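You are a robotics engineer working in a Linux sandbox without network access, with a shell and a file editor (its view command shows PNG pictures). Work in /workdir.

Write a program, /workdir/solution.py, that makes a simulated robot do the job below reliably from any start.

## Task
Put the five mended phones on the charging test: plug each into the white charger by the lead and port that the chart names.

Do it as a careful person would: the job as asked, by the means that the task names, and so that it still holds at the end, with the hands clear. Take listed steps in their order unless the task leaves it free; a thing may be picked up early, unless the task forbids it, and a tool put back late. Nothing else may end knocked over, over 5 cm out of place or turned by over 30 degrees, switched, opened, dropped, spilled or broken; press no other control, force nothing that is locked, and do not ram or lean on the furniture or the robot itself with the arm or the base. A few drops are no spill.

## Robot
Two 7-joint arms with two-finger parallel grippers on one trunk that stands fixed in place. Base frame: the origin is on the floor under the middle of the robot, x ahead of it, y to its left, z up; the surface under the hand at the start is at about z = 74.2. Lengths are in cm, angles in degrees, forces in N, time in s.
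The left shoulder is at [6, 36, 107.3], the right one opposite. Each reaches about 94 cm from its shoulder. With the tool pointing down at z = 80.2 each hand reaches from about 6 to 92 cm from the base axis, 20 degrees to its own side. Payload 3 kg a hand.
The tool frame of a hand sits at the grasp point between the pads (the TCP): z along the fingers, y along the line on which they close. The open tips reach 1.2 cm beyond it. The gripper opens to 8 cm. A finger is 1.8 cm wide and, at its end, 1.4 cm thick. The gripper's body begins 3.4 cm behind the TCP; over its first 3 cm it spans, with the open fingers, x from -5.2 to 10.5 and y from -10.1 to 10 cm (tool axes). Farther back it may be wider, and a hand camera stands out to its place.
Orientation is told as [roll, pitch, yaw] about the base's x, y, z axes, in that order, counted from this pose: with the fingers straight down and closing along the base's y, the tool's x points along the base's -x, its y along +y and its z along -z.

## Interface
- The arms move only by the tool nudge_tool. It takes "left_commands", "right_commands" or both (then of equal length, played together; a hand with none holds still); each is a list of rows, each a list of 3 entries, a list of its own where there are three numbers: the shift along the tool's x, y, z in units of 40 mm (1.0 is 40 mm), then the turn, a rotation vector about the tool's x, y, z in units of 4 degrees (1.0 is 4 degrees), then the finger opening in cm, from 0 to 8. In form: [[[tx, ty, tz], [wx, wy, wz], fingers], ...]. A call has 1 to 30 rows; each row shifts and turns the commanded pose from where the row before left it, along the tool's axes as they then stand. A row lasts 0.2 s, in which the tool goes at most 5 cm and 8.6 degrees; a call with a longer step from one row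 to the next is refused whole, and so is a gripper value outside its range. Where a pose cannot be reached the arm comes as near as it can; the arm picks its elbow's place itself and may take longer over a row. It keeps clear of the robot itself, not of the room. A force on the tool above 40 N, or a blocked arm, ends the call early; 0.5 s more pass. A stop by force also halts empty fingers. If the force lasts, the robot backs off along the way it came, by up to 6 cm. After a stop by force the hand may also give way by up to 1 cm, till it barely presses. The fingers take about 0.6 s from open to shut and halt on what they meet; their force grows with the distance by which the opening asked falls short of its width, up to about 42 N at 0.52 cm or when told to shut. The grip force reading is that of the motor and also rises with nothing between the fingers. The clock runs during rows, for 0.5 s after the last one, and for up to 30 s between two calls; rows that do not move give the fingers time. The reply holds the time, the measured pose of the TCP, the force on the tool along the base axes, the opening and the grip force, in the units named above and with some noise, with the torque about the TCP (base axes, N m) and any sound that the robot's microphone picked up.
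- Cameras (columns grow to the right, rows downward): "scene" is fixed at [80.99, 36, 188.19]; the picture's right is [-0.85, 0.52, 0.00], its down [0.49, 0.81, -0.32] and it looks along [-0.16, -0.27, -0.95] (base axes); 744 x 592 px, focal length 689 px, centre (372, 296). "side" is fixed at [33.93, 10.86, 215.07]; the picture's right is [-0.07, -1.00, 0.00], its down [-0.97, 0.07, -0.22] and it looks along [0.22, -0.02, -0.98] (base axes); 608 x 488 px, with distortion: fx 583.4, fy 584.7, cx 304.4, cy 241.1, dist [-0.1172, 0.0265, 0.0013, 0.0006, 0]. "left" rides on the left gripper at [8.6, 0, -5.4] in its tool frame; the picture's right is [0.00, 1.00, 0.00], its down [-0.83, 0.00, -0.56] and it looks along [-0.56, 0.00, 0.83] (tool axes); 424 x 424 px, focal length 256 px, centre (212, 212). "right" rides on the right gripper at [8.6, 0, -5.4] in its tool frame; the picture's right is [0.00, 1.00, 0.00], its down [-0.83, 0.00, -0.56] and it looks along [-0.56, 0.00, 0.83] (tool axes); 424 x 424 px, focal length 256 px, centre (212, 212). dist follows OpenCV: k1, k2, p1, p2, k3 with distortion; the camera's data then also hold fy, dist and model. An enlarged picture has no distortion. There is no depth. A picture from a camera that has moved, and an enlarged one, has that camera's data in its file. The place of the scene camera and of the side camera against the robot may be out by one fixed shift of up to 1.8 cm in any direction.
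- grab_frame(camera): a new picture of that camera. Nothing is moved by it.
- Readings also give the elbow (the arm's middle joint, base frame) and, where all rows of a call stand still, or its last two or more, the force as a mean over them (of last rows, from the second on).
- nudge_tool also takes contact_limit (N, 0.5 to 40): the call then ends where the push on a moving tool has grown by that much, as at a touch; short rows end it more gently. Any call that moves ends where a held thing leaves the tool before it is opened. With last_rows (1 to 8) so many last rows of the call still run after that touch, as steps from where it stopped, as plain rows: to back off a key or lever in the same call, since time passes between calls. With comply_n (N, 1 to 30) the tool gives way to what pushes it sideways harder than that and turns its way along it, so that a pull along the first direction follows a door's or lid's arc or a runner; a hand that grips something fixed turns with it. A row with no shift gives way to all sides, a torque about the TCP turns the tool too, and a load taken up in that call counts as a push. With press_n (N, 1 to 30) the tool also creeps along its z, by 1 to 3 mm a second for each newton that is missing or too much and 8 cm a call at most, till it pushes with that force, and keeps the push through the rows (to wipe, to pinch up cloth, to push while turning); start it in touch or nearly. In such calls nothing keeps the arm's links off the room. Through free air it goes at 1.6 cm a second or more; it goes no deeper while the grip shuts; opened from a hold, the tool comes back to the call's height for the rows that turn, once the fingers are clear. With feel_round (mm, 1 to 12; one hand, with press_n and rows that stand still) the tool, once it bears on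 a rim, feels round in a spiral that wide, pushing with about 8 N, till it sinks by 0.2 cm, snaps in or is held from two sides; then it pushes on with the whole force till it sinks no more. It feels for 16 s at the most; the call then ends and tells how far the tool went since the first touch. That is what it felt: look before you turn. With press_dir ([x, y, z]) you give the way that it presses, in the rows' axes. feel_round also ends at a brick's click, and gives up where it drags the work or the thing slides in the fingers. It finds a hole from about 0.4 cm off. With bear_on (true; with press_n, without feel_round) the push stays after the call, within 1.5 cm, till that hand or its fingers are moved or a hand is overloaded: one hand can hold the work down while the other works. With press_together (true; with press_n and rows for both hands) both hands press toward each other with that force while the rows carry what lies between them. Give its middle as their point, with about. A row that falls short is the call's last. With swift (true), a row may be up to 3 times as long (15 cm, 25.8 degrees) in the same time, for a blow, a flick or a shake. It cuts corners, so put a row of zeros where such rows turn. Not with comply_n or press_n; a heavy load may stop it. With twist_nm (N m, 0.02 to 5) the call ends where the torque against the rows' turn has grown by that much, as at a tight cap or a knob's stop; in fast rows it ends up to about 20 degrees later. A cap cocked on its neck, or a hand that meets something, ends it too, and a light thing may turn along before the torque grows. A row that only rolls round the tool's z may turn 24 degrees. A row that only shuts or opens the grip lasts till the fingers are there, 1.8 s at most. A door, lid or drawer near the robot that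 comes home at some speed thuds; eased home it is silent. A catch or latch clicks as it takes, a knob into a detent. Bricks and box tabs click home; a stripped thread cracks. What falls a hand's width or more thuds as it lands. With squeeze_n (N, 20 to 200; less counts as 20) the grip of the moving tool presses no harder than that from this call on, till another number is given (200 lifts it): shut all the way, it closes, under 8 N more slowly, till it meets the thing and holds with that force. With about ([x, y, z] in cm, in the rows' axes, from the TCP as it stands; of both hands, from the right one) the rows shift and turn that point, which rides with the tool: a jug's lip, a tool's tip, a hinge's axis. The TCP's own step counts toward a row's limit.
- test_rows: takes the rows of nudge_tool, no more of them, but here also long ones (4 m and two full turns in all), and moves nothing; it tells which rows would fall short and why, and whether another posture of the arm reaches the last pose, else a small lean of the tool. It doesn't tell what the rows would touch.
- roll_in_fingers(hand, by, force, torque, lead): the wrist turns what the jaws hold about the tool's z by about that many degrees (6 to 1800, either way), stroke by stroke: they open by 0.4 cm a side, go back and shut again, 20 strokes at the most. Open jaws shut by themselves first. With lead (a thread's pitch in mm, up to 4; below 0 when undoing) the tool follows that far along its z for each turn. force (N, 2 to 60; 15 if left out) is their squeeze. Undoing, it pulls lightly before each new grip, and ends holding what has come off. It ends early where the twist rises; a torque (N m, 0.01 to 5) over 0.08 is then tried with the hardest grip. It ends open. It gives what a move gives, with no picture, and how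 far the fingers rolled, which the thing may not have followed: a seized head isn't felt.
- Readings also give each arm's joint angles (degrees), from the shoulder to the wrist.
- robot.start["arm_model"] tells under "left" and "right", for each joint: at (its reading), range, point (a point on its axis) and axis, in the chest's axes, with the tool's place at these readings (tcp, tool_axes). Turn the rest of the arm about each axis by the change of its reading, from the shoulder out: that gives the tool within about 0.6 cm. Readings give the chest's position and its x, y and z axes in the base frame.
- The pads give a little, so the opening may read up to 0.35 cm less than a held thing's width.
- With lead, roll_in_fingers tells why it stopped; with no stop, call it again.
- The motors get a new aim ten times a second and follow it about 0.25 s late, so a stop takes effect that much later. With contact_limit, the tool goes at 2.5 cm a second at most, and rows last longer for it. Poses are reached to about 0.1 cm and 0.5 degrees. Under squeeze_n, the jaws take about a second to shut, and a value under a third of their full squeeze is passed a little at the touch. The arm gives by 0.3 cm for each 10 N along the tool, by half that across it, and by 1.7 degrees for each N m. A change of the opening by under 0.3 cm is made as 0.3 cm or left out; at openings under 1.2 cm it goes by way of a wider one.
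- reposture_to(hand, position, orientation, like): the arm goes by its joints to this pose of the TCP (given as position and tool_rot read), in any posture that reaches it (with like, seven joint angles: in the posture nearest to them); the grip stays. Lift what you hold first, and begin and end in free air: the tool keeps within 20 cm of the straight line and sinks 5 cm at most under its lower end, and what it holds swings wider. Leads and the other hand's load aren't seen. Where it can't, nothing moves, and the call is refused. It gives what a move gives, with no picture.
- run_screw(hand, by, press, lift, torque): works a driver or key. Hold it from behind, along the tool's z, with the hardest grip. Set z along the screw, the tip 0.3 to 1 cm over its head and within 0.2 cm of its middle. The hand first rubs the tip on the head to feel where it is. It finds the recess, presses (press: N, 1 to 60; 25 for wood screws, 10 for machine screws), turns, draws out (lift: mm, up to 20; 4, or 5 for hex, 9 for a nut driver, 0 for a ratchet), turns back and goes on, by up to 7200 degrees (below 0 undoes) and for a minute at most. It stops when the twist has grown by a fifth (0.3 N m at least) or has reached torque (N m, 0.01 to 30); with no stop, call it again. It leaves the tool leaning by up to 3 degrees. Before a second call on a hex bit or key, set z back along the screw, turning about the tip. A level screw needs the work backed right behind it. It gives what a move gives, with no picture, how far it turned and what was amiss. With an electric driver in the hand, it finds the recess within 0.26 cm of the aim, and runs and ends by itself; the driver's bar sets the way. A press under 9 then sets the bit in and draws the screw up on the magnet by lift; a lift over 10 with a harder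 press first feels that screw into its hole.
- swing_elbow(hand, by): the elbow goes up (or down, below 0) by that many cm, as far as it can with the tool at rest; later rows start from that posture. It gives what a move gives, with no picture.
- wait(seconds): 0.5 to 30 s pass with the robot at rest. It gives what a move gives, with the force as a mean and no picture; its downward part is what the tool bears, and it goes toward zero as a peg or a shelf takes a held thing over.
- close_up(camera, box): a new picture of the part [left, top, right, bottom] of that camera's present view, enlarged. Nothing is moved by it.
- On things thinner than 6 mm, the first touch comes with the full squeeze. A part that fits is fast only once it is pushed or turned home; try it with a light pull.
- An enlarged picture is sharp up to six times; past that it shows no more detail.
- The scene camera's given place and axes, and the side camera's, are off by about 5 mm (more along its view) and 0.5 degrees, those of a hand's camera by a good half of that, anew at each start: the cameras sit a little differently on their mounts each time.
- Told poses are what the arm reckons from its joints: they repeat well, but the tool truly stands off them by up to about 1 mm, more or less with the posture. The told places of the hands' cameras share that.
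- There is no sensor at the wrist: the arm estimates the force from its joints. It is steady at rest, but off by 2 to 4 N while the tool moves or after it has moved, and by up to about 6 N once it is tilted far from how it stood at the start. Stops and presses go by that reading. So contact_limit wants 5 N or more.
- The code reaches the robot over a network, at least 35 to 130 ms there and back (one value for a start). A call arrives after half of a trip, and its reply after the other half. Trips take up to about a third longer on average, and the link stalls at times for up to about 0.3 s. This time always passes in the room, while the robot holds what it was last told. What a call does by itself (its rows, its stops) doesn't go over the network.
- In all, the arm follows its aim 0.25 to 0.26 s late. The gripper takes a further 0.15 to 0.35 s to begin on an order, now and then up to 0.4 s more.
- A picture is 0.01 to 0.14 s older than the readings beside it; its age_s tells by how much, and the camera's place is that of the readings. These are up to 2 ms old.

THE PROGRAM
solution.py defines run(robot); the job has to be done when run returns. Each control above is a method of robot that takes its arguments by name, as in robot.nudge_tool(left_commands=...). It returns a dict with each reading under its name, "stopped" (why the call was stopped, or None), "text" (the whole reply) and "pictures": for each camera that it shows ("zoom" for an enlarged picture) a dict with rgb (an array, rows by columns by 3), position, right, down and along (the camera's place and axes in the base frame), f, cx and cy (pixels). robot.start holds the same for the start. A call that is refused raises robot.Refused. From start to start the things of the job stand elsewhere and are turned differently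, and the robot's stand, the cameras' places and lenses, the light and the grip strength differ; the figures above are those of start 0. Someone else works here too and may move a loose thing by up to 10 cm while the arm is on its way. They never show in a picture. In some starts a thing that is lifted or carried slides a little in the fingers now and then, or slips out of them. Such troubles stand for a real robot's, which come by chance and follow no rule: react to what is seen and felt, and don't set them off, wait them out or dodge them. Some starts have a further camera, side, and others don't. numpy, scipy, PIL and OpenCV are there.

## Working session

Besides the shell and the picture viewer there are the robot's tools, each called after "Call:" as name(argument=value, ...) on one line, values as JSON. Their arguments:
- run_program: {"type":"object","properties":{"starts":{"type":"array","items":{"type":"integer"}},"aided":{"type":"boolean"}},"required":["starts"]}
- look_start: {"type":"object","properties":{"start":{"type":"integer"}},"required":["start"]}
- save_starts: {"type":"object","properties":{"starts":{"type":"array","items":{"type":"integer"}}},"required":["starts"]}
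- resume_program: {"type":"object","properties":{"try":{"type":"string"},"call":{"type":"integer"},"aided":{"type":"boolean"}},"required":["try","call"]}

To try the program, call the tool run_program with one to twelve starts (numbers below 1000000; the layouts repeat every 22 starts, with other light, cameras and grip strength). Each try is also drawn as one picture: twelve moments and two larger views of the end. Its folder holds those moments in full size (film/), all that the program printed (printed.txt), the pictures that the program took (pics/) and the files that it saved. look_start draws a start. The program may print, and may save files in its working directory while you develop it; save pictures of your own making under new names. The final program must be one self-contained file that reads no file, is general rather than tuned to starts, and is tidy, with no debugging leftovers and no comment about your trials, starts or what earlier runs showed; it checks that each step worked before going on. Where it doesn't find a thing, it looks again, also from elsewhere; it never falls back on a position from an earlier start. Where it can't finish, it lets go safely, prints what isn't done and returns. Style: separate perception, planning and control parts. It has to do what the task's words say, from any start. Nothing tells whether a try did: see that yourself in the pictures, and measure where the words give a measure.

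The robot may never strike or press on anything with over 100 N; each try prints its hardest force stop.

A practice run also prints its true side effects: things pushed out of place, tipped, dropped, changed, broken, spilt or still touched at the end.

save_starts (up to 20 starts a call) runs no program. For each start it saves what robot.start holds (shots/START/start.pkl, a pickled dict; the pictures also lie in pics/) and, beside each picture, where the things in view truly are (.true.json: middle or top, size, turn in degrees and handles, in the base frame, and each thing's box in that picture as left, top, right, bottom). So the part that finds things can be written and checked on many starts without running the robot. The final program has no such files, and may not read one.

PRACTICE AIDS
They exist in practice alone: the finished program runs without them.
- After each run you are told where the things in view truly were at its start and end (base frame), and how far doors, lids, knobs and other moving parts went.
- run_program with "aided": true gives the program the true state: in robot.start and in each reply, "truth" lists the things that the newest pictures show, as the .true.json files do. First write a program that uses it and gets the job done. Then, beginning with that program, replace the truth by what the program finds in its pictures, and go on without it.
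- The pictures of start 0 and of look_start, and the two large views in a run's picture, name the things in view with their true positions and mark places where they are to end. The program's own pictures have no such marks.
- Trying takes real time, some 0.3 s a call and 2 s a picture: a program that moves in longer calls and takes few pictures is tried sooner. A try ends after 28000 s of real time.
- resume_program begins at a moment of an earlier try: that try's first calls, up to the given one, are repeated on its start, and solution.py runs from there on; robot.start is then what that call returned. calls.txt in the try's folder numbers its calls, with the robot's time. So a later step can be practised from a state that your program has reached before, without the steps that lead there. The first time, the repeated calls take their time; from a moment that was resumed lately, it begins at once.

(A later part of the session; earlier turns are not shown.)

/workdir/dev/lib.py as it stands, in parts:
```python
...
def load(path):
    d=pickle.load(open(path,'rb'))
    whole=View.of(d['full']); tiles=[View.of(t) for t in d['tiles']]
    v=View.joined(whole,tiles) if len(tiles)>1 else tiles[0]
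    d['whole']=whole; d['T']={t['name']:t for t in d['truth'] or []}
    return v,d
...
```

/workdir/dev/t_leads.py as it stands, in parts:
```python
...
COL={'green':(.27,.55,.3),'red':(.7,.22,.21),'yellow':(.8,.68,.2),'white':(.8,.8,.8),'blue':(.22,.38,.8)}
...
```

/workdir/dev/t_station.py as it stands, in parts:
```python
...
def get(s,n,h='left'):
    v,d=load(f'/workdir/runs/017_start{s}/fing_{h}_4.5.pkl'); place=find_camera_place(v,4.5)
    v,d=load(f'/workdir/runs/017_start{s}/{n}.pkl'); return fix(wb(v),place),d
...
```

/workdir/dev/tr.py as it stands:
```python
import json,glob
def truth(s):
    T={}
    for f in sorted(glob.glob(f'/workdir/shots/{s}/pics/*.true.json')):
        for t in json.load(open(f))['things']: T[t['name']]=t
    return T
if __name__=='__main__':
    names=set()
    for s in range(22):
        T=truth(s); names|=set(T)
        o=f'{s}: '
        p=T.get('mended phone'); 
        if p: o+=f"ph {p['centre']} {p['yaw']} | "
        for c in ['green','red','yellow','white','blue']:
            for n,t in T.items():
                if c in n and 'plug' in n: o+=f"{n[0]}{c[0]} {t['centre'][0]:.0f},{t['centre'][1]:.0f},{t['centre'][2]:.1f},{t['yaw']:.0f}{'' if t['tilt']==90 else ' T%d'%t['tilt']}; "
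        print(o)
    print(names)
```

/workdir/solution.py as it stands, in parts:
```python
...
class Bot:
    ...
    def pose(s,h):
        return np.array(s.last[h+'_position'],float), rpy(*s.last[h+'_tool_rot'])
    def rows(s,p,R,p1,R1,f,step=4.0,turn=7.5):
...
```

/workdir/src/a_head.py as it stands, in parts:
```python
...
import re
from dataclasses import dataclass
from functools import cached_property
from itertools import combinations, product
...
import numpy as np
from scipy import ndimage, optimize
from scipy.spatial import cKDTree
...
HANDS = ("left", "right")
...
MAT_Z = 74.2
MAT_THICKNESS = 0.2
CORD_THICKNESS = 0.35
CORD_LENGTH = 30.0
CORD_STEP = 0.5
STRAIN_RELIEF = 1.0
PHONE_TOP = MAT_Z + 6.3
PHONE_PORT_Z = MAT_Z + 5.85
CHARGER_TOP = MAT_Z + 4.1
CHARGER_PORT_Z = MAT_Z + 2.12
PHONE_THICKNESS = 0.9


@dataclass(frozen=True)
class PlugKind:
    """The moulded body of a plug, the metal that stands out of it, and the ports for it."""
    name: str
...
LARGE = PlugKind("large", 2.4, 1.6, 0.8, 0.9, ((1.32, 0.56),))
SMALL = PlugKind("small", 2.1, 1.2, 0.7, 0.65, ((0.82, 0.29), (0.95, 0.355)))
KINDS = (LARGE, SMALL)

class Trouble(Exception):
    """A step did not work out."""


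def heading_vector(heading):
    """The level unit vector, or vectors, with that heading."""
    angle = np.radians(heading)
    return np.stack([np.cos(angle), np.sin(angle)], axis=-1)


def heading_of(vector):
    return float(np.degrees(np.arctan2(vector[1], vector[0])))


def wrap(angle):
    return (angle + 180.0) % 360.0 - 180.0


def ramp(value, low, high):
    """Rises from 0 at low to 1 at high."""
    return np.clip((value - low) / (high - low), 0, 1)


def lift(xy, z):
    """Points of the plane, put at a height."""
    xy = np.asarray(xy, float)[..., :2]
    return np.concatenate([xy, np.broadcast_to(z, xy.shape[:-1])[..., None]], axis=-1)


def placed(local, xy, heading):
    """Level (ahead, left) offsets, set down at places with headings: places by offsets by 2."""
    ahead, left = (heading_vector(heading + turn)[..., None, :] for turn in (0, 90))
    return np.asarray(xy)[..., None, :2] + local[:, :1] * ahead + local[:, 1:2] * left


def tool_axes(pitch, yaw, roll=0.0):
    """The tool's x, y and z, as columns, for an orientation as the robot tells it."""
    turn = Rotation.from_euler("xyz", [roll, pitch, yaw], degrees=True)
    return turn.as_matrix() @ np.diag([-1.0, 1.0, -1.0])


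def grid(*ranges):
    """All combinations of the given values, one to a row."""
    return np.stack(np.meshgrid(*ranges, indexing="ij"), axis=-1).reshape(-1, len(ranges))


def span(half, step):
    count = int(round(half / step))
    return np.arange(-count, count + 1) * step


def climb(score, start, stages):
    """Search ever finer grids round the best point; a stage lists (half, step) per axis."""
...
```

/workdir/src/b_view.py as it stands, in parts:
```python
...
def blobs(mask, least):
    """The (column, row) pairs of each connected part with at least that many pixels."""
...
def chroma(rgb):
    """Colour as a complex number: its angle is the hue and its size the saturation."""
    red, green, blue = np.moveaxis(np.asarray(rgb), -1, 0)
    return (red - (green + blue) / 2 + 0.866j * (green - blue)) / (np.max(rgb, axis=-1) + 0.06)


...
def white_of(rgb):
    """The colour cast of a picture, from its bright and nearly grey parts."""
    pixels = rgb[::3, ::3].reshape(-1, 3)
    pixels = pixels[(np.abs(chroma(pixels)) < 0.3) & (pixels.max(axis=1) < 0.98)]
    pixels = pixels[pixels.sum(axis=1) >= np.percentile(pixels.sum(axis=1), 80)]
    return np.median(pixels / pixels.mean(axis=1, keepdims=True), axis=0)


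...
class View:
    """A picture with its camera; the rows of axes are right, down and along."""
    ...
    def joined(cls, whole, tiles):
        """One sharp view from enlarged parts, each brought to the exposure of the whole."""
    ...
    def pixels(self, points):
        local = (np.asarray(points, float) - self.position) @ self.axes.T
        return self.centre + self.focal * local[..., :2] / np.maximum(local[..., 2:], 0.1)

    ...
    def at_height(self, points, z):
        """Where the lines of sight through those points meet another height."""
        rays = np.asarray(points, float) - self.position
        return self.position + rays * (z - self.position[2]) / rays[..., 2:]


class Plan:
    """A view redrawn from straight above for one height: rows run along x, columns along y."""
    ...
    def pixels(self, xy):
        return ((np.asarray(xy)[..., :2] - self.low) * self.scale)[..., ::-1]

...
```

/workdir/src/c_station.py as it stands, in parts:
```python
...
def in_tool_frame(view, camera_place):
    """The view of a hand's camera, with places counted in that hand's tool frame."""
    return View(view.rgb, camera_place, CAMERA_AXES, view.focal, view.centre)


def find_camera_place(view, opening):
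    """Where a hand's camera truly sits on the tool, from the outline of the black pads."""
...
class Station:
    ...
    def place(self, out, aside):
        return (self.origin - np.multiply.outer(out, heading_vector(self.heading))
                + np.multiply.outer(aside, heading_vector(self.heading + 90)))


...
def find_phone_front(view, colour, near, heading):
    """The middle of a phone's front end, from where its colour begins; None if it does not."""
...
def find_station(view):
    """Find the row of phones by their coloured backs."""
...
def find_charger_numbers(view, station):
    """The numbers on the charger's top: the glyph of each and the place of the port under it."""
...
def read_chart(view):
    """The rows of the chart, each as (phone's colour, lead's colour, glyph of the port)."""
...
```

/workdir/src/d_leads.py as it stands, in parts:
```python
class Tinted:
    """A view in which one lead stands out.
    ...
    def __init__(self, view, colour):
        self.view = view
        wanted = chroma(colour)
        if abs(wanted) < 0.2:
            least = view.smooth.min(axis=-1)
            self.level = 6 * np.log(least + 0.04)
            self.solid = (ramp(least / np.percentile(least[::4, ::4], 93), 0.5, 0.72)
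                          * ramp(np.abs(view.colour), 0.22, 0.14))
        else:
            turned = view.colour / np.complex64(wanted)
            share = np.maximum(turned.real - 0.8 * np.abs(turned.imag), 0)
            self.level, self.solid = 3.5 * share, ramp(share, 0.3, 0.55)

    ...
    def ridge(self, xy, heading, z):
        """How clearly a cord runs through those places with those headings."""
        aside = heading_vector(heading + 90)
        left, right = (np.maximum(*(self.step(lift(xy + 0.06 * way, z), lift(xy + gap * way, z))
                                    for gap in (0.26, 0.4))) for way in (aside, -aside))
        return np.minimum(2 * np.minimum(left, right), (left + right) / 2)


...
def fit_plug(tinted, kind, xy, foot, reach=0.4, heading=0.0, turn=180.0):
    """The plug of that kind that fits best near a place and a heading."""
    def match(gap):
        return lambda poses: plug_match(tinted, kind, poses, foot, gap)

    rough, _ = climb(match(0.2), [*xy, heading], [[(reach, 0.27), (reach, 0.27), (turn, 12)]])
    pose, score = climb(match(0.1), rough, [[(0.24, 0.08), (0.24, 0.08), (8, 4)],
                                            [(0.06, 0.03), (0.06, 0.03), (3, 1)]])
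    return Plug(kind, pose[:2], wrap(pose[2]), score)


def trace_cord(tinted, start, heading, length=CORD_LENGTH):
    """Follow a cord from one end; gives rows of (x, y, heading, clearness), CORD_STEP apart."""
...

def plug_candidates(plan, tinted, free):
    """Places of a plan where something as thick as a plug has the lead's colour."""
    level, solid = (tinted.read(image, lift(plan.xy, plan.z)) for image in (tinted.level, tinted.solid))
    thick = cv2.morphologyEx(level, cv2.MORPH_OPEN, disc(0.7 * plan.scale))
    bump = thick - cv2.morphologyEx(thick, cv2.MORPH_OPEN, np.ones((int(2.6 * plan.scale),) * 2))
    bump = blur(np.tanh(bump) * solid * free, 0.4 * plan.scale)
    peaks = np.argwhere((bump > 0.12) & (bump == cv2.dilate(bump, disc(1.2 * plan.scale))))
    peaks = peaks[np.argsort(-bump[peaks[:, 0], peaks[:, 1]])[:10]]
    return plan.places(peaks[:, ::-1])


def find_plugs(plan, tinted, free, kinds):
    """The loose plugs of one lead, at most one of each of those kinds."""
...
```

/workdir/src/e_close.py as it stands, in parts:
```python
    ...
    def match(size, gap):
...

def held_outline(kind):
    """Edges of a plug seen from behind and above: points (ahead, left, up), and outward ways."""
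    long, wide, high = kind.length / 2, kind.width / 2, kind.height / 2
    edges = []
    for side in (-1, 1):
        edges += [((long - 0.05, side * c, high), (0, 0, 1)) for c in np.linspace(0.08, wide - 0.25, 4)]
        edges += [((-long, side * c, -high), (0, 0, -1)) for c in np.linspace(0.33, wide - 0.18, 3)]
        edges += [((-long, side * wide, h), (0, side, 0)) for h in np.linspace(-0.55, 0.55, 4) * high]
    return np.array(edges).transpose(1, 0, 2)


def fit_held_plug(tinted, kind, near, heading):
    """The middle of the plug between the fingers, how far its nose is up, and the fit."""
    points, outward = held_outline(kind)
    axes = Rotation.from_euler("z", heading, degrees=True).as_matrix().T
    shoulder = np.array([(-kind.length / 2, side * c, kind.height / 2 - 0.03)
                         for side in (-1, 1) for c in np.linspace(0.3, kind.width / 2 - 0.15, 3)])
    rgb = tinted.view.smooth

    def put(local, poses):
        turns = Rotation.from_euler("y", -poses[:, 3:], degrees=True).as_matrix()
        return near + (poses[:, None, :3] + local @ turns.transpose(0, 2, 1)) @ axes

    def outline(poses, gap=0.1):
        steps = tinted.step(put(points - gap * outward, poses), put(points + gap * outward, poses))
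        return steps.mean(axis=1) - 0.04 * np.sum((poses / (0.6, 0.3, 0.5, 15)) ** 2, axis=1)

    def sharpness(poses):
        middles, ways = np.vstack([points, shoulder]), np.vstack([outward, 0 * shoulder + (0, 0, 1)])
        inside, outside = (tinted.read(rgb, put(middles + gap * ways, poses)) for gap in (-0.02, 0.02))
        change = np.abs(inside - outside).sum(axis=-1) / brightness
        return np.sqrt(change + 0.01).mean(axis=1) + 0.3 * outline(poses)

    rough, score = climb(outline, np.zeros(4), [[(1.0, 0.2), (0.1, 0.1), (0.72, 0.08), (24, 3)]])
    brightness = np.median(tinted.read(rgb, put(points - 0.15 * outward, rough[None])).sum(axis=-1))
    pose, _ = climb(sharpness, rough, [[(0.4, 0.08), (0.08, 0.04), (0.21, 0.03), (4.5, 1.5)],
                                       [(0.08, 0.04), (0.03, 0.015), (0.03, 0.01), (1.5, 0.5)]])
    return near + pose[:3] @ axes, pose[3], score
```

View /workdir/v/t.png

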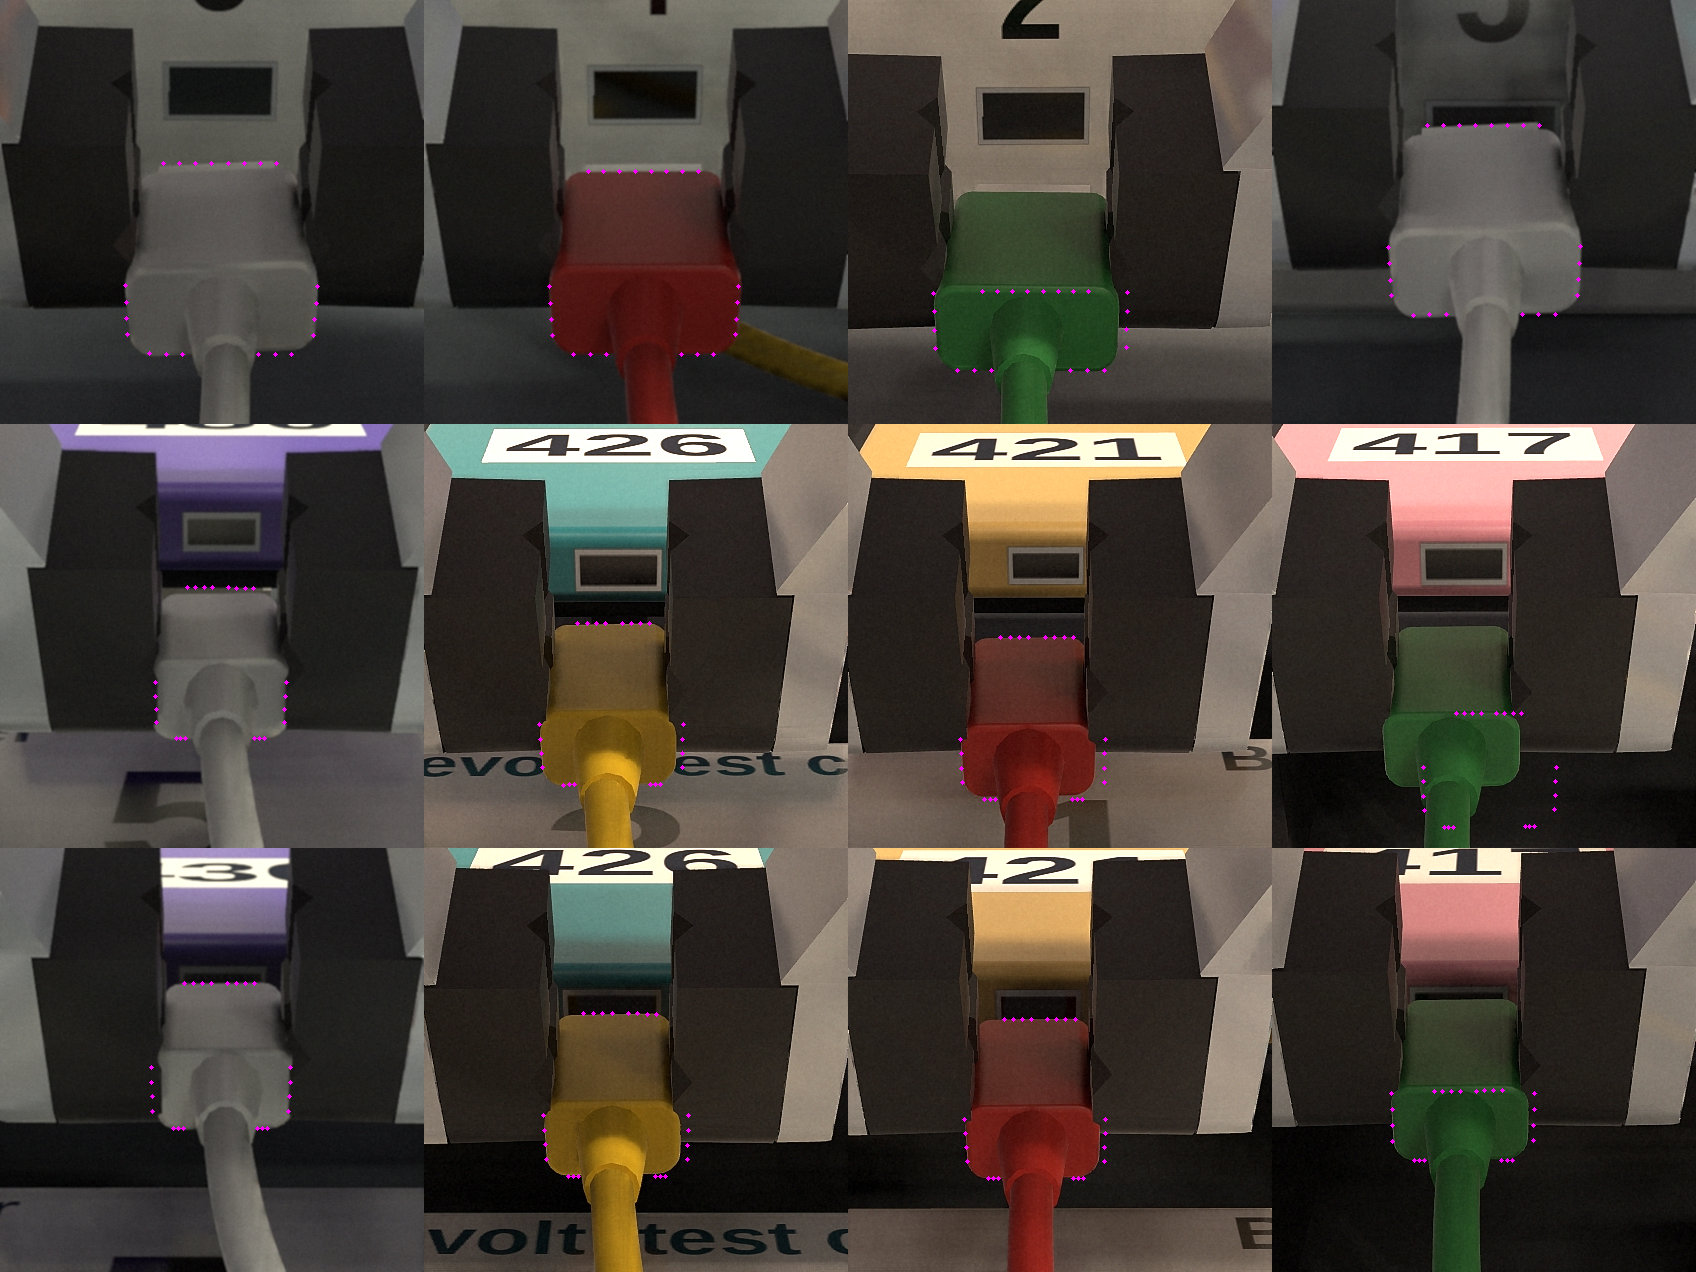

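```bash
cd /workdir; ls runs/017_start23/pics | head -20; ls runs/017_start23/pics | wc -l; cat runs/017_start23/pics/$(ls runs/017_start23/pics | grep zoom.json | head -1); df -h . | tail -1; du -sh runs; ls runs/012_start12/pics | tail -4; grep -h "went since\|first touch" -r runs/01[3-6]*/printed.txt | cut -c1-700 | head -12
```

```text
000_left.json
000_left.png
000_right.json
000_right.png
000_scene.json
000_scene.png
000_side.json
000_side.png
003_left.json
003_left.png
004_zoom.json
004_zoom.png
005_right.json
005_right.png
006_zoom.json
006_zoom.png
009_left.json
009_left.png
010_zoom.json
010_zoom.png
74
{"position": [28.36, 30.01, 106.83], "right": [-0.0023, 1.0, -0.0034], "down": [0.9125, 0.0035, 0.4092], "along": [0.4092, -0.0021, -0.9125], "f": 543.4, "cx": 212.0, "cy": -25.4, "age_s": 0.106}/dev/vda        252G  2.5G   79G   4% /
975M	runs
409_zoom.json
409_zoom.png
411_left.json
411_left.png
feel 0 0 [-0.03  0.   -0.02] [64.25, -8.22, 77.54] F[-0.1, 0.0, -0.6] SNAP ([64.8, -8.2, 76.4], -90.0, 89) 5.5 ['the right tool went since the first touch: [0.79, -0.02, 0.11]', 'heard: snap', 'stopped in row 5 (right hand): it sank and bears again, or is held from two sides; the commanded pose is now the measured one']
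feel 0.2 0 [-0.05  0.16 -0.02] [64.22, -8.24, 77.51] F[-1.1, -0.7, 0.0] SNAP ([64.8, -8.2, 76.4], -90.0, 89) 3.8 ['the right tool went since the first touch: [0.95, -0.14, 0.09]', 'heard: snap', 'stopped in row 5 (right hand): it sank and bears again, or is held from two sides; the commanded pose is now the measured one']
feel 0 0.2 [0.07 0.01 0.3 ] [64.26, -8.25, 77.57] F[0.1, -0.6, -0.2] SNAP ([64.7, -8.2, 76.4], -90.0, 88) 4.6 ['the right tool went since the first touch: [0.96, 0.01, -0.08]', 'heard: snap', 'stopped in row 5 (right hand): it sank and bears again, or is held from two sides; the commanded pose is now the measured one']
feel -0.2 -0.2 [-0.02 -0.17 -0.28] [64.25, -8.26, 77.52] F[-2.5, -0.7, -0.2] SNAP ([64.8, -8.2, 76.4], -90.0, 89) 5.9 ['the right tool went since the first touch: [0.96, 0.22, 0.45]', 'heard: snap', 'stopped in row 5 (right hand): it sank and bears again, or is held from two sides; the commanded pose is now the measured one']
feel 0.3 0.2 [0.04 0.32 0.21] [64.28, -8.23, 77.56] F[-1.0, 0.2, -1.6] SNAP ([64.8, -8.2, 76.4], -90.0, 88) 5.9 ['the right tool went since the first touch: [0.97, -0.3, 0.0]', 'heard: snap', 'stopped in row 5 (right hand): it sank and bears again, or is held from two sides; the commanded pose is now the measured one']
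```

```bash
cd /workdir; python - <<'E'
p='src/d_leads.py'; s=open(p).read()
s=s.replace('''        if abs(wanted) < 0.2:''','''        self.white = abs(wanted) < 0.2
        if self.white:''')
s=s.replace('''    rough, _ = climb(match(0.2), [*xy, heading], [[(reach, 0.27), (reach, 0.27), (turn, 12)]])
    pose, score = climb(match(0.1), rough, [[(0.24, 0.08), (0.24, 0.08), (8, 4)],
                                            [(0.06, 0.03), (0.06, 0.03), (3, 1)]])''','''    pixel = np.linalg.norm(lift(xy, foot) - tinted.view.position) / tinted.view.focal
    rough, _ = climb(match(0.2), [*xy, heading], [[(reach, 0.27), (reach, 0.27), (turn, 12)]])
    pose, score = climb(match(np.clip(2 * pixel, 0.07, 0.1)), rough,
                        [[(0.24, 0.06), (0.24, 0.06), (8, 4)], [(0.06, 0.02), (0.06, 0.02), (3, 1)]])''')
s=s.replace('''def plug_candidates(''','''def fit_cord(tinted, xy, heading):
    """The place and heading of the cord that passes near a place, and how clear it is."""
    def clearness(shifts):
        headings = heading + shifts[:, 1]
        middles = xy + shifts[:, :1] * heading_vector(heading + 90)
        line = placed(grid(span(0.9, 0.3), np.zeros(1)), middles, headings)
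        return tinted.ridge(line, headings[:, None], MAT_Z + CORD_THICKNESS / 2).mean(axis=1)

    (aside, turn), score = climb(clearness, np.zeros(2), [[(0.9, 0.05), (24, 3)]])
    return xy + aside * heading_vector(heading + 90), heading + turn, score


def plug_candidates(''')
s+='''@dataclass(eq=False)
class Lead:
    """A row of the chart; plugged holds the port that each end has been put into."""
    colour: np.ndarray
    phone: int
    socket: np.ndarray
    plugged: dict = field(default_factory=dict)

    def port(self, kind, station):
        if kind in self.plugged:
            return self.plugged[kind]
        return self.socket if kind is LARGE else lift(station.phones[self.phone].front, PHONE_PORT_Z)

    def anchor(self, kind, station):
        """Where the cord leaves an end that is plugged in."""
        return self.plugged[kind] - lift((kind.length + STRAIN_RELIEF) * heading_vector(station.heading), 0)


def match_chart(rows, station, glyphs, sockets):
    """Give each row of the chart its phone, by colour, and its port, by the printed number."""
    unlike = np.array([[abs(chroma(row[0]) - chroma(phone.colour)) for phone in station.phones] for row in rows])
    alike = np.array([[row[2] @ sign for sign in glyphs] for row in rows])
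    order, phones = optimize.linear_sum_assignment(unlike)
    _, ports = optimize.linear_sum_assignment(-alike)
    if unlike[order, phones].max() > 0.17 or alike[order, ports].min() < 0.65:
        raise Trouble("the chart does not match the phones and the charger")
    return [Lead(row[1], phone, sockets[port]) for row, phone, port in zip(rows, phones, ports)]


def open_ground(plan, station):
    """Where a plan shows the table itself, and not the rack, the charger or the shut fingers."""
    view, points = plan.view, lift(plan.xy, plan.z)
    free = plan.seen.copy()
    for (far, near, half), top in ((RACK, PHONE_TOP), (CHARGER, CHARGER_TOP)):
        for z in np.linspace(plan.z, top, 5) if top == CHARGER_TOP else [top]:
            out, aside = np.moveaxis(station.local(view.at_height(points, z)), -1, 0)
            free &= (out < far - 0.4) | (out > near + 0.4) | (np.abs(aside) > half + 0.3)
    rays = (points - view.position) @ view.axes.T @ CAMERA_AXES
    _, y, z = np.moveaxis(CAMERA_PLACE + rays * (0.9 - CAMERA_PLACE[0]) / np.minimum(rays[..., :1], -1e-3), -1, 0)
    return free & ((z > 1.3) | (np.abs(y) > 2.1 - 0.4 * z))


class Scene:
    """How the leads lie.

    plugs and cords are kept by (lead, kind) for the loose ends. A cord has rows of
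    (x, y, heading toward the plug, clearness, length to the plug); clutter has a lead's points.
    """

    def __init__(self, view, station, leads):
        corners = station.place(np.array([50, 50, -10, -10]), np.array([-42, 48, -42, 48]))
        plan = Plan(view, MAT_Z + 0.5, corners.min(axis=0), corners.max(axis=0), 10)
        free = open_ground(plan, station)
        self.plugs, self.cords, self.clutter = {}, {}, {}
        for lead in leads:
            self.add(lead, Tinted(view, lead.colour), plan, free, station)

    def add(self, lead, tinted, plan, free, station):
        loose = [kind for kind in KINDS if kind not in lead.plugged]
        plugs = find_plugs(plan, tinted, free, loose) if loose else {}
        traces = {kind: trace_cord(tinted, plug.tail, plug.heading + 180) for kind, plug in plugs.items()}
        if LARGE in lead.plugged:
            start = tinted.view.at_height(lead.anchor(LARGE, station), MAT_Z + CORD_THICKNESS / 2)
            traces[LARGE] = trace_cord(tinted, start[:2], station.heading + 180)
        for kind in loose:
            if kind in plugs:
                rows = traces[kind] + (0, 0, 180, 0)
                self.plugs[lead, kind] = plugs[kind]
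                self.cords[lead, kind] = np.column_stack([rows, CORD_STEP * np.arange(len(rows))])
            elif other_end(kind) in traces:
                rows = traces[other_end(kind)]
                self.cords[lead, kind] = np.column_stack([rows, CORD_LENGTH - CORD_STEP * np.arange(len(rows))])
        points = [np.empty((0, 2))]
        for rows in traces.values():
            points += list(placed(grid(span(0.17, 0.17), span(0.15, 0.15)), rows[:, :2], rows[:, 2]))
        for kind, plug in plugs.items():
            body = grid(np.arange(-kind.length / 2, kind.length / 2 + kind.metal, 0.2), span(kind.width / 2, 0.2))
            points.append(placed(body, plug.xy, plug.heading))
        if not tinted.white:
            xy = plan.xy[::2, ::2]
            mask = (tinted.read(tinted.solid, lift(xy, plan.z)) > 0.9) & free[::2, ::2]
            points += [xy[blob[:, 1], blob[:, 0]] for blob in blobs(mask, 12)]
        self.clutter[lead] = np.vstack(points)

    def others(self, lead):
        """The points of all leads but this one."""
        return np.vstack([points for owner, points in self.clutter.items() if owner is not lead])


'''
open(p,'w').write(s)

p='src/a_head.py'; s=open(p).read()
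s=s.replace("import dataclass\n","import dataclass, field, replace\n").replace("from scipy import ndimage, optimize","from scipy import optimize")
s=s.replace("PHONE_THICKNESS = 0.9\n","""PHONE_THICKNESS = 0.9

# Outlines, measured from the phones' front ends: far side, near side, half the length.
RACK = (-16.0, 0.2, 19.6)
CHARGER = (1.4, 5.7, 9.3)
""")
s=s.replace('''class Trouble(''','''def other_end(kind):
    return SMALL if kind is LARGE else LARGE


class Trouble(''')
open(p,'w').write(s)

p='src/e_close.py'; s=open(p).read()
a=s.index('def held_outline')
s=s[:a]+'''def fit_held_plug(tinted, kind, near, heading):
    """The middle of the plug between the fingers, how far its nose is up, and the fit.

    It is seen from behind and above, so three edges tell: its front, its shoulder and its heel.
    """
    long, wide, high = kind.length / 2, kind.width / 2, kind.height / 2
    beside_cord = np.outer([-1, 1], np.linspace(0.34, wide - 0.18, 4)).ravel()
    front, shoulder, heel = (np.column_stack([np.full(8, ahead), aside, np.full(8, up)])
                             for ahead, aside, up in ((long - 0.05, np.linspace(0.25 - wide, wide - 0.25, 8), high),
                                                      (-long, beside_cord, high - 0.03), (-long, beside_cord, -high)))
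    axes = Rotation.from_euler("z", heading, degrees=True).as_matrix().T
    sight = (near - tinted.view.position) * (1, 1, 1) @ axes.T * (1, 0, 1)
    sight /= np.linalg.norm(sight)
    ways = np.array([sight, (-sight[2], 0, sight[0])])

    def read(image, edge, up, poses):
        turns = Rotation.from_euler("y", -poses[:, 2:], degrees=True).as_matrix()
        local = (poses[:, :2] @ ways)[:, None] + (edge + (0, 0, up)) @ turns.transpose(0, 2, 1)
        return tinted.read(image, near + local @ axes)

    def outline(poses):
        steps = [np.tanh(read(tinted.level, edge, -gap, poses) - read(tinted.level, edge, gap, poses))
                 for edge, gap in ((front, 0.07), (heel, -0.07))]
        return np.mean(steps, axis=(0, 2)) - 1 + read(tinted.solid, heel, 0.3, poses).mean(axis=1)

    def merit(poses):
        rgb = np.log(tinted.view.smooth + 0.08)
        sharp = [np.tanh(2 * np.abs(read(rgb, edge, 0.025, poses) - read(rgb, edge, -0.025, poses)).sum(axis=-1))
                 for edge in (front, shoulder, heel)]
        unusual = np.sum((poses / (0.3, 0.6, 12)) ** 2, axis=1)
        return np.mean(sharp, axis=(0, 2)) + 0.6 * outline(poses) - 0.06 * np.sqrt(1 + 4 * unusual)

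    pose, _ = climb(merit, np.zeros(3), [[(0.75, 0.25), (0.81, 0.03), (24, 1.5)],
                                         [(0.2, 0.05), (0.03, 0.01), (1.5, 0.5)]])
    return near + pose[:2] @ ways @ axes, pose[2], outline(pose[None])[0]


def find_gap(view, station, lead, kind):
    """The plug at a port and how far it stands out of it; None if no plug shows there."""
    port, ahead = lead.plugged[kind], heading_vector(station.heading)
    face = port[:2]
    if kind is SMALL:
        face = find_phone_front(view, station.phones[lead.phone].colour, face, station.heading)
    if face is None:
        return None
    plug = fit_plug(Tinted(view, lead.colour), kind, face - (kind.length / 2 + 0.2) * ahead,
                    port[2] - kind.height / 2, 0.55, station.heading, 0)
    return (plug, (face - plug.xy) @ ahead - kind.length / 2) if plug.score > 0.35 else None


'''
s=s.replace("(near - tinted.view.position) * (1, 1, 1) @ axes.T * (1, 0, 1)","(near - tinted.view.position) @ axes.T * (1, 0, 1)")
s=s.replace('''        rgb = np.log(tinted.view.smooth + 0.08)
        sharp''','''        sharp''').replace('''    ways = np.array([sight, (-sight[2], 0, sight[0])])
''','''    ways = np.array([sight, (-sight[2], 0, sight[0])])
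    rgb = np.log(tinted.view.smooth + 0.08)
''')
open(p,'w').write(s)
E
cat > src/f_plan.py <<'E'
# ========================================================================== planning

GRASP_PITCH = -15.0
CORD_OPENING = 1.4
FINGER_THICKNESS = 1.45


@dataclass(frozen=True)
class Pose:
    """A pose of the TCP; a negative pitch tilts the fingers the way that the yaw points."""
    position: np.ndarray
    pitch: float
    yaw: float

    @property
    def axes(self):
        return tool_axes(self.pitch, self.yaw)

    def moved(self, ahead=0.0, left=0.0, up=0.0):
        """Shifted level along and across its own yaw, and upward."""
        shift = ahead * heading_vector(self.yaw) + left * heading_vector(self.yaw + 90)
        return replace(self, position=self.position + lift(shift, up))

    def at(self, z):
        return replace(self, position=lift(self.position, z))


def touch_height(pitch):
    """How far above a surface the TCP is when the finger tips touch it."""
    return 1.2 * np.cos(np.radians(pitch)) + 0.9 * abs(np.sin(np.radians(pitch)))


def hold_of(kind):
    """Where the middle of a plug's body lies from the TCP, ahead and up, once it is grasped."""
    return 1.62 - kind.length / 2, kind.height / 2 - touch_height(GRASP_PITCH) - 0.06


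def plug_grasp(kind, middle, heading):
    """The pose that grasps a level plug whose body has that middle."""
    ahead, up = hold_of(kind)
    return Pose(np.asarray(middle), GRASP_PITCH, heading).moved(-ahead, up=-up)


def lying_grasp(plug):
    return plug_grasp(plug.kind, lift(plug.xy, MAT_Z + plug.kind.height / 2), plug.heading)


def seated_grasp(kind, port, heading):
    return plug_grasp(kind, port, heading).moved(-kind.length / 2)


def cord_grasp(xy, pitch, yaw):
    pose = Pose(lift(xy, MAT_Z + touch_height(pitch)), pitch, yaw)
    return pose.moved(1.2 * np.sin(np.radians(pitch)))


class Reach:
    """What each arm can get to, with its wrist's turn kept between the stops."""

    def __init__(self, start):
        models = start["arm_model"]
        self.shoulders = {hand: np.add(start["chest position"], models[hand]["point"][0]) for hand in HANDS}
        self.stops = {hand: np.array(models[hand]["range"][-1]) for hand in HANDS}

    def wrist(self, hand, pose):
        return pose.position - 20.7 * pose.axes[:, 2] - self.shoulders[hand]

    def twist(self, hand, pose):
        """How far the wrist is turned from the middle of its range, and the yaw of that middle."""
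        wrist = self.wrist(hand, pose)
        middle = np.degrees(np.arctan2(wrist[..., 1], wrist[..., 0])) + self.stops[hand].mean()
        return wrap(pose.yaw - middle), middle

    def yaw(self, hand, pose):
        """The pose's yaw, counted so that the wrist passes no stop between any two of them."""
        return sum(self.twist(hand, pose))

    def margin(self, hand, pose):
        """Room to spare in cm, with 4 degrees at the wrist counted as one; below 0 out of reach."""
        wrist, along = self.wrist(hand, pose), pose.axes[:, 2]
        depth = wrist @ along
        across = np.linalg.norm(wrist - np.multiply.outer(depth, along), axis=-1)
        turn = np.ptp(self.stops[hand]) / 2 - np.abs(self.twist(hand, pose)[0])
        return np.minimum(71.9 - np.hypot(depth, across - 8.8), turn / 4)

    def best_hand(self, pose, liked=None):
        return max(HANDS, key=lambda hand: min(self.margin(hand, pose), 6) + (hand == liked))


def box_points(xs, ys, zs):
    return grid(*(np.linspace(a, b, int(abs(b - a) / 1.5) + 2) for a, b in (xs, ys, zs)))


HAND_POINTS = np.vstack([
    box_points((-0.9, 0.9), (-2.7, 2.7), (1.2, 0)),
    box_points((-1.3, 1.3), (-3.9, 3.9), (-1.5, -3.4)),
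    box_points((-1.9, 1.9), (-10.2, 10.2), (-3.4, -4.5)),
    box_points((-3.2, 3.2), (-10.2, 10.2), (-5.5, -7)),
    box_points((-5.2, -2.5), (-1.7, 1.7), (-3.8, -6.5)),
    box_points((6.8, 11.8), (-2.2, 2.2), (-3.8, -6.5)),
    grid(np.array([-9, 9]), np.array([-9, 9]), np.array([-21])),
])


def fixtures(station, leads):
    """What the hand must not meet: boxes of (far, near, right, left, top) at the station."""
    boxes = [(*RACK[:2], -RACK[2], RACK[2], PHONE_TOP),
             (*RACK[:2], -RACK[2] - 2, RACK[2] + 2, MAT_Z + 0.8),
             (*CHARGER[:2], -CHARGER[2], CHARGER[2], CHARGER_TOP),
             (*CHARGER[:2], -CHARGER[2] - 2, CHARGER[2] + 2, MAT_Z + 0.8),
             (-99, RACK[0] + 3, -99, 99, 150), (-99, 99, 52, 99, 150), (-99, 23, -99, -38, MAT_Z + 3.5)]
    for out, aside in station.local([phone.front for phone in station.phones]):
        boxes.append((0, out, aside - 3.2, aside + 3.2, PHONE_TOP))
    for lead in leads:
        for kind, port in lead.plugged.items():
            out, aside = station.local(port)
            boxes.append((out, out + kind.length + 2, aside - 0.8, aside + 0.8, port[2] + 0.4))
    return np.array(boxes)


def hand_fits(station, boxes, pose):
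    points = pose.position + HAND_POINTS @ pose.axes.T
    out, aside = station.local(points).T[:, :, None]
    far, near, right, left, top = boxes.T
    outside = np.maximum.reduce([far - out, out - near, right - aside, aside - left, points[:, 2:] - top])
    return outside.min() > 0.6


def finger_room(scene, lead, xy, heading, width, opening):
    """How far the cords and plugs round a grasp keep from the patch that the fingers sweep."""
    axes = np.column_stack([heading_vector(heading), heading_vector(heading + 90)])
    own, others = (np.abs((points - xy) @ axes) for points in (scene.clutter[lead], scene.others(lead)))
    points = np.vstack([own[own[:, 1] > width / 2 + 0.65], others, [(9, 9)]])
    return np.max(points - (1.0, opening / 2 + FINGER_THICKNESS), axis=1).min()


@dataclass
class Step:
    """Grasp a plug, or its cord, and plug it in; or, given a goal, lay it down there."""
    cost: float
    lead: Lead
    kind: PlugKind
    hand: str
    grasp: Pose
    xy: np.ndarray
    heading: float
    by_cord: bool = False
    goal: Pose = None


class Planner:
    """Chooses the next step, and steers round what has gone wrong before."""

    EASY = 8.0

    def __init__(self, reach):
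        self.reach = reach
        self.tried = []
        self.failed = []

    def choose(self, scene, station, leads, kind, busy_hand):
        """The cheapest step for the plugs of one kind, or None."""
        self.scene, self.station, self.boxes = scene, station, fixtures(station, leads)
        loose = [lead for lead in leads if kind not in lead.plugged]
        steps = [step for lead in loose for step in self.plug_grasps(lead, kind)]
        choices = [self.priced(step, busy_hand) for step in steps if self.gets_to_port(step.hand, step.lead, kind)]
        if not any(step.cost < self.EASY for step in choices):
            steps += [step for lead in loose for step in self.cord_grasps(lead, kind)]
            spots = {lead: self.free_spots(lead, kind) for lead in loose}
            moves = [self.with_goal(step, *spots[step.lead]) for step in steps]
            choices += [self.priced(step, busy_hand) for step in moves if step]
        return min(choices, key=lambda step: step.cost, default=None)

    def priced(self, step, busy_hand):
        tries = self.tried.count((step.lead, step.kind, step.goal is None))
        failures = sum(np.linalg.norm(xy - step.xy) < 1.5 for xy in self.failed)
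        return replace(step, cost=step.cost + 2.5 * tries + 12 * failures + 0.4 * (step.hand != busy_hand))

    def note(self, step, worked):
        self.tried.append((step.lead, step.kind, step.goal is None))
        if not worked:
            self.failed.append(step.xy)

    def gets_to_port(self, hand, lead, kind):
        seated = seated_grasp(kind, lead.port(kind, self.station), self.station.heading)
        margins = {side: self.reach.margin(side, seated) for side in HANDS}
        return margins[hand] >= min(2.5, max(margins.values()))

    def allowed(self, hand, pose):
        return (min(self.reach.margin(hand, pose), self.reach.margin(hand, pose.moved(up=8))) > 1
                and hand_fits(self.station, self.boxes, pose))

    def plug_grasps(self, lead, kind):
        plug = self.scene.plugs.get((lead, kind))
        if plug is None:
            return []
        room = finger_room(self.scene, lead, plug.xy, plug.heading, kind.width, kind.width + 0.8)
        cord = self.scene.cords[lead, kind]
        others = cKDTree(np.vstack([self.scene.others(lead), [(0, 0)]]))
        covered = np.sum((cord[:, 3] < 0.3) & (others.query(cord[:, :2])[0] < 0.5))
        cost = (28 * ramp(room, 0.05, -0.4) + 1.5 * ramp(room, 1.0, 0.1) + 0.7 * min(covered, 4)
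                + 0.05 * self.station.local(plug.xy)[0] + 10 * ramp(plug.score, 0.7, 0.5))
        grasp = lying_grasp(plug)
        return [Step(cost, lead, kind, hand, grasp, plug.xy, plug.heading)
                for hand in HANDS if self.allowed(hand, grasp)]

    def cord_grasps(self, lead, kind):
        cord = self.scene.cords.get((lead, kind), np.empty((0, 5)))
        steps = []
        for index in range(2, len(cord) - 2, 2):
            piece, xy, length = cord[index - 2:index + 3], cord[index, :2], cord[index, 4]
            if not 1.9 < length < 22 or piece[:, 3].min() < 0.25:
                continue
            heading = heading_of(heading_vector(piece[:, 2]).sum(axis=0))
            room = finger_room(self.scene, lead, xy, heading, CORD_THICKNESS, CORD_OPENING)
            cost = 3 + 0.4 * length + 28 * ramp(room, 0.1, -0.4) + 1.5 * ramp(room, 1.0, 0.1)
            for hand, pitch, back in product(HANDS, (0.0, GRASP_PITCH), (0, 180)):
                grasp = cord_grasp(xy, pitch, heading + back)
                if self.allowed(hand, grasp):
                    steps.append(Step(cost + back / 180, lead, kind, hand, grasp, xy, heading, length))
        return steps

    def free_spots(self, lead, kind):
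        """Places where a plug could lie pointing at the station, and how poor each is."""
        local = grid(np.arange(14.0, 35), span(28, 1))
        spots, heading = self.station.place(*local.T), self.station.heading
        others = cKDTree(np.vstack([self.scene.others(lead), [(0, 0)]]))
        room = others.query(placed(grid(span(2, 1), np.zeros(1)), spots, heading))[0].min(axis=1)
        cost = 14 * ramp(room, 3.2, 0.8) + 2 * ramp(room, 6, 3.2) + 0.12 * np.abs(local[:, 0] - 18)
        grasps = plug_grasp(kind, lift(spots, MAT_Z + kind.height / 2), heading)
        takers = [self.reach.margin(hand, grasps) for hand in HANDS if self.gets_to_port(hand, lead, kind)]
        cost += 6 * ramp(np.max(takers, axis=0), 8, 2) + 99 * (np.max(takers, axis=0) < 2)
        plug = self.scene.plugs.get((lead, kind))
        if plug:
            way = np.linalg.norm(spots - plug.xy, axis=1)
            cost += 0.07 * way + 6 * ramp(way, 5, 2)
        return spots, cost

    def with_goal(self, step, spots, cost):
        """The step that lays what is grasped down so that the plug comes to the best spot."""
        heading, kind = self.station.heading, step.kind
        behind = step.by_cord + STRAIN_RELIEF + kind.length / 2 if step.by_cord else hold_of(kind)[0]
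        goals = Pose(lift(spots - behind * heading_vector(heading), step.grasp.position[2]),
                     step.grasp.pitch, step.grasp.yaw + heading - step.heading)
        turn = np.abs(self.reach.yaw(step.hand, goals) - self.reach.yaw(step.hand, step.grasp))
        cost = cost + 99 * (self.reach.margin(step.hand, goals) < 3) + 0.005 * turn + 6 * (turn > 200)
        cost += 99 * (self.station.local(goals.position)[:, 0] > 45)
        if other_end(kind) in step.lead.plugged:
            anchor = step.lead.anchor(other_end(kind), self.station)
            stretch = np.linalg.norm(goals.position - anchor, axis=1) + step.by_cord
            cost += 99 * (stretch > CORD_LENGTH - 8)
        for index in np.argsort(cost)[:8]:
            goal = replace(goals, position=goals.position[index])
            if cost[index] < 99 and hand_fits(self.station, self.boxes, goal):
                return replace(step, cost=step.cost + self.EASY + cost[index], goal=goal)
        return None


E
sed -i 's/    by_cord: bool = False/    by_cord: float = 0.0/; s/"""Grasp a plug, or its cord, and plug it in; or, given a goal, lay it down there."""/"""Grasp a plug and plug it in, or lay it down at goal; by_cord is how far behind it to grasp."""/' src/f_plan.py
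cat > src/g_control.py <<'E'
# =========================================================================== control

REST = {"left": Pose(np.array([35.0, 31.0, 102.0]), 10.0, 0.0),
        "right": Pose(np.array([35.0, -33.0, 102.0]), 10.0, 0.0)}
TRAVEL_Z = PHONE_TOP + 5.0


class Arms:
    """Moves the hands; one works while the other rests."""

    def __init__(self, robot):
        self.robot, self.state = robot, robot.start
        self.reach = Reach(robot.start)
        self.fingers = {hand: 8.0 for hand in HANDS}
        self.hand = HANDS[0]

    def reading(self, name, hand=None):
        return self.state[f"{hand or self.hand}_{name}"]

    def pose(self, hand=None):
        _, pitch, yaw = self.reading("tool_rot", hand)
        return Pose(np.array(self.reading("position", hand), float), pitch, yaw)

    def still(self, count, hand=None):
        return [[[0, 0, 0], [0, 0, 0], self.fingers[hand or self.hand]]] * count

    def rows(self, hand, targets, stride):
        last = self.pose(hand)
        position, axes = last.position, tool_axes(last.pitch, last.yaw, self.reading("tool_rot", hand)[0])
        rows = []
        for target in targets:
            start, end = (np.array([*pose.position, pose.pitch, self.reach.yaw(hand, pose)]) for pose in (last, target))
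            count = max(np.linalg.norm((end - start)[:3]) / stride, np.linalg.norm((end - start)[3:]) / 7.5, 1)
            for point in np.linspace(start, end, int(np.ceil(count)) + 1)[1:]:
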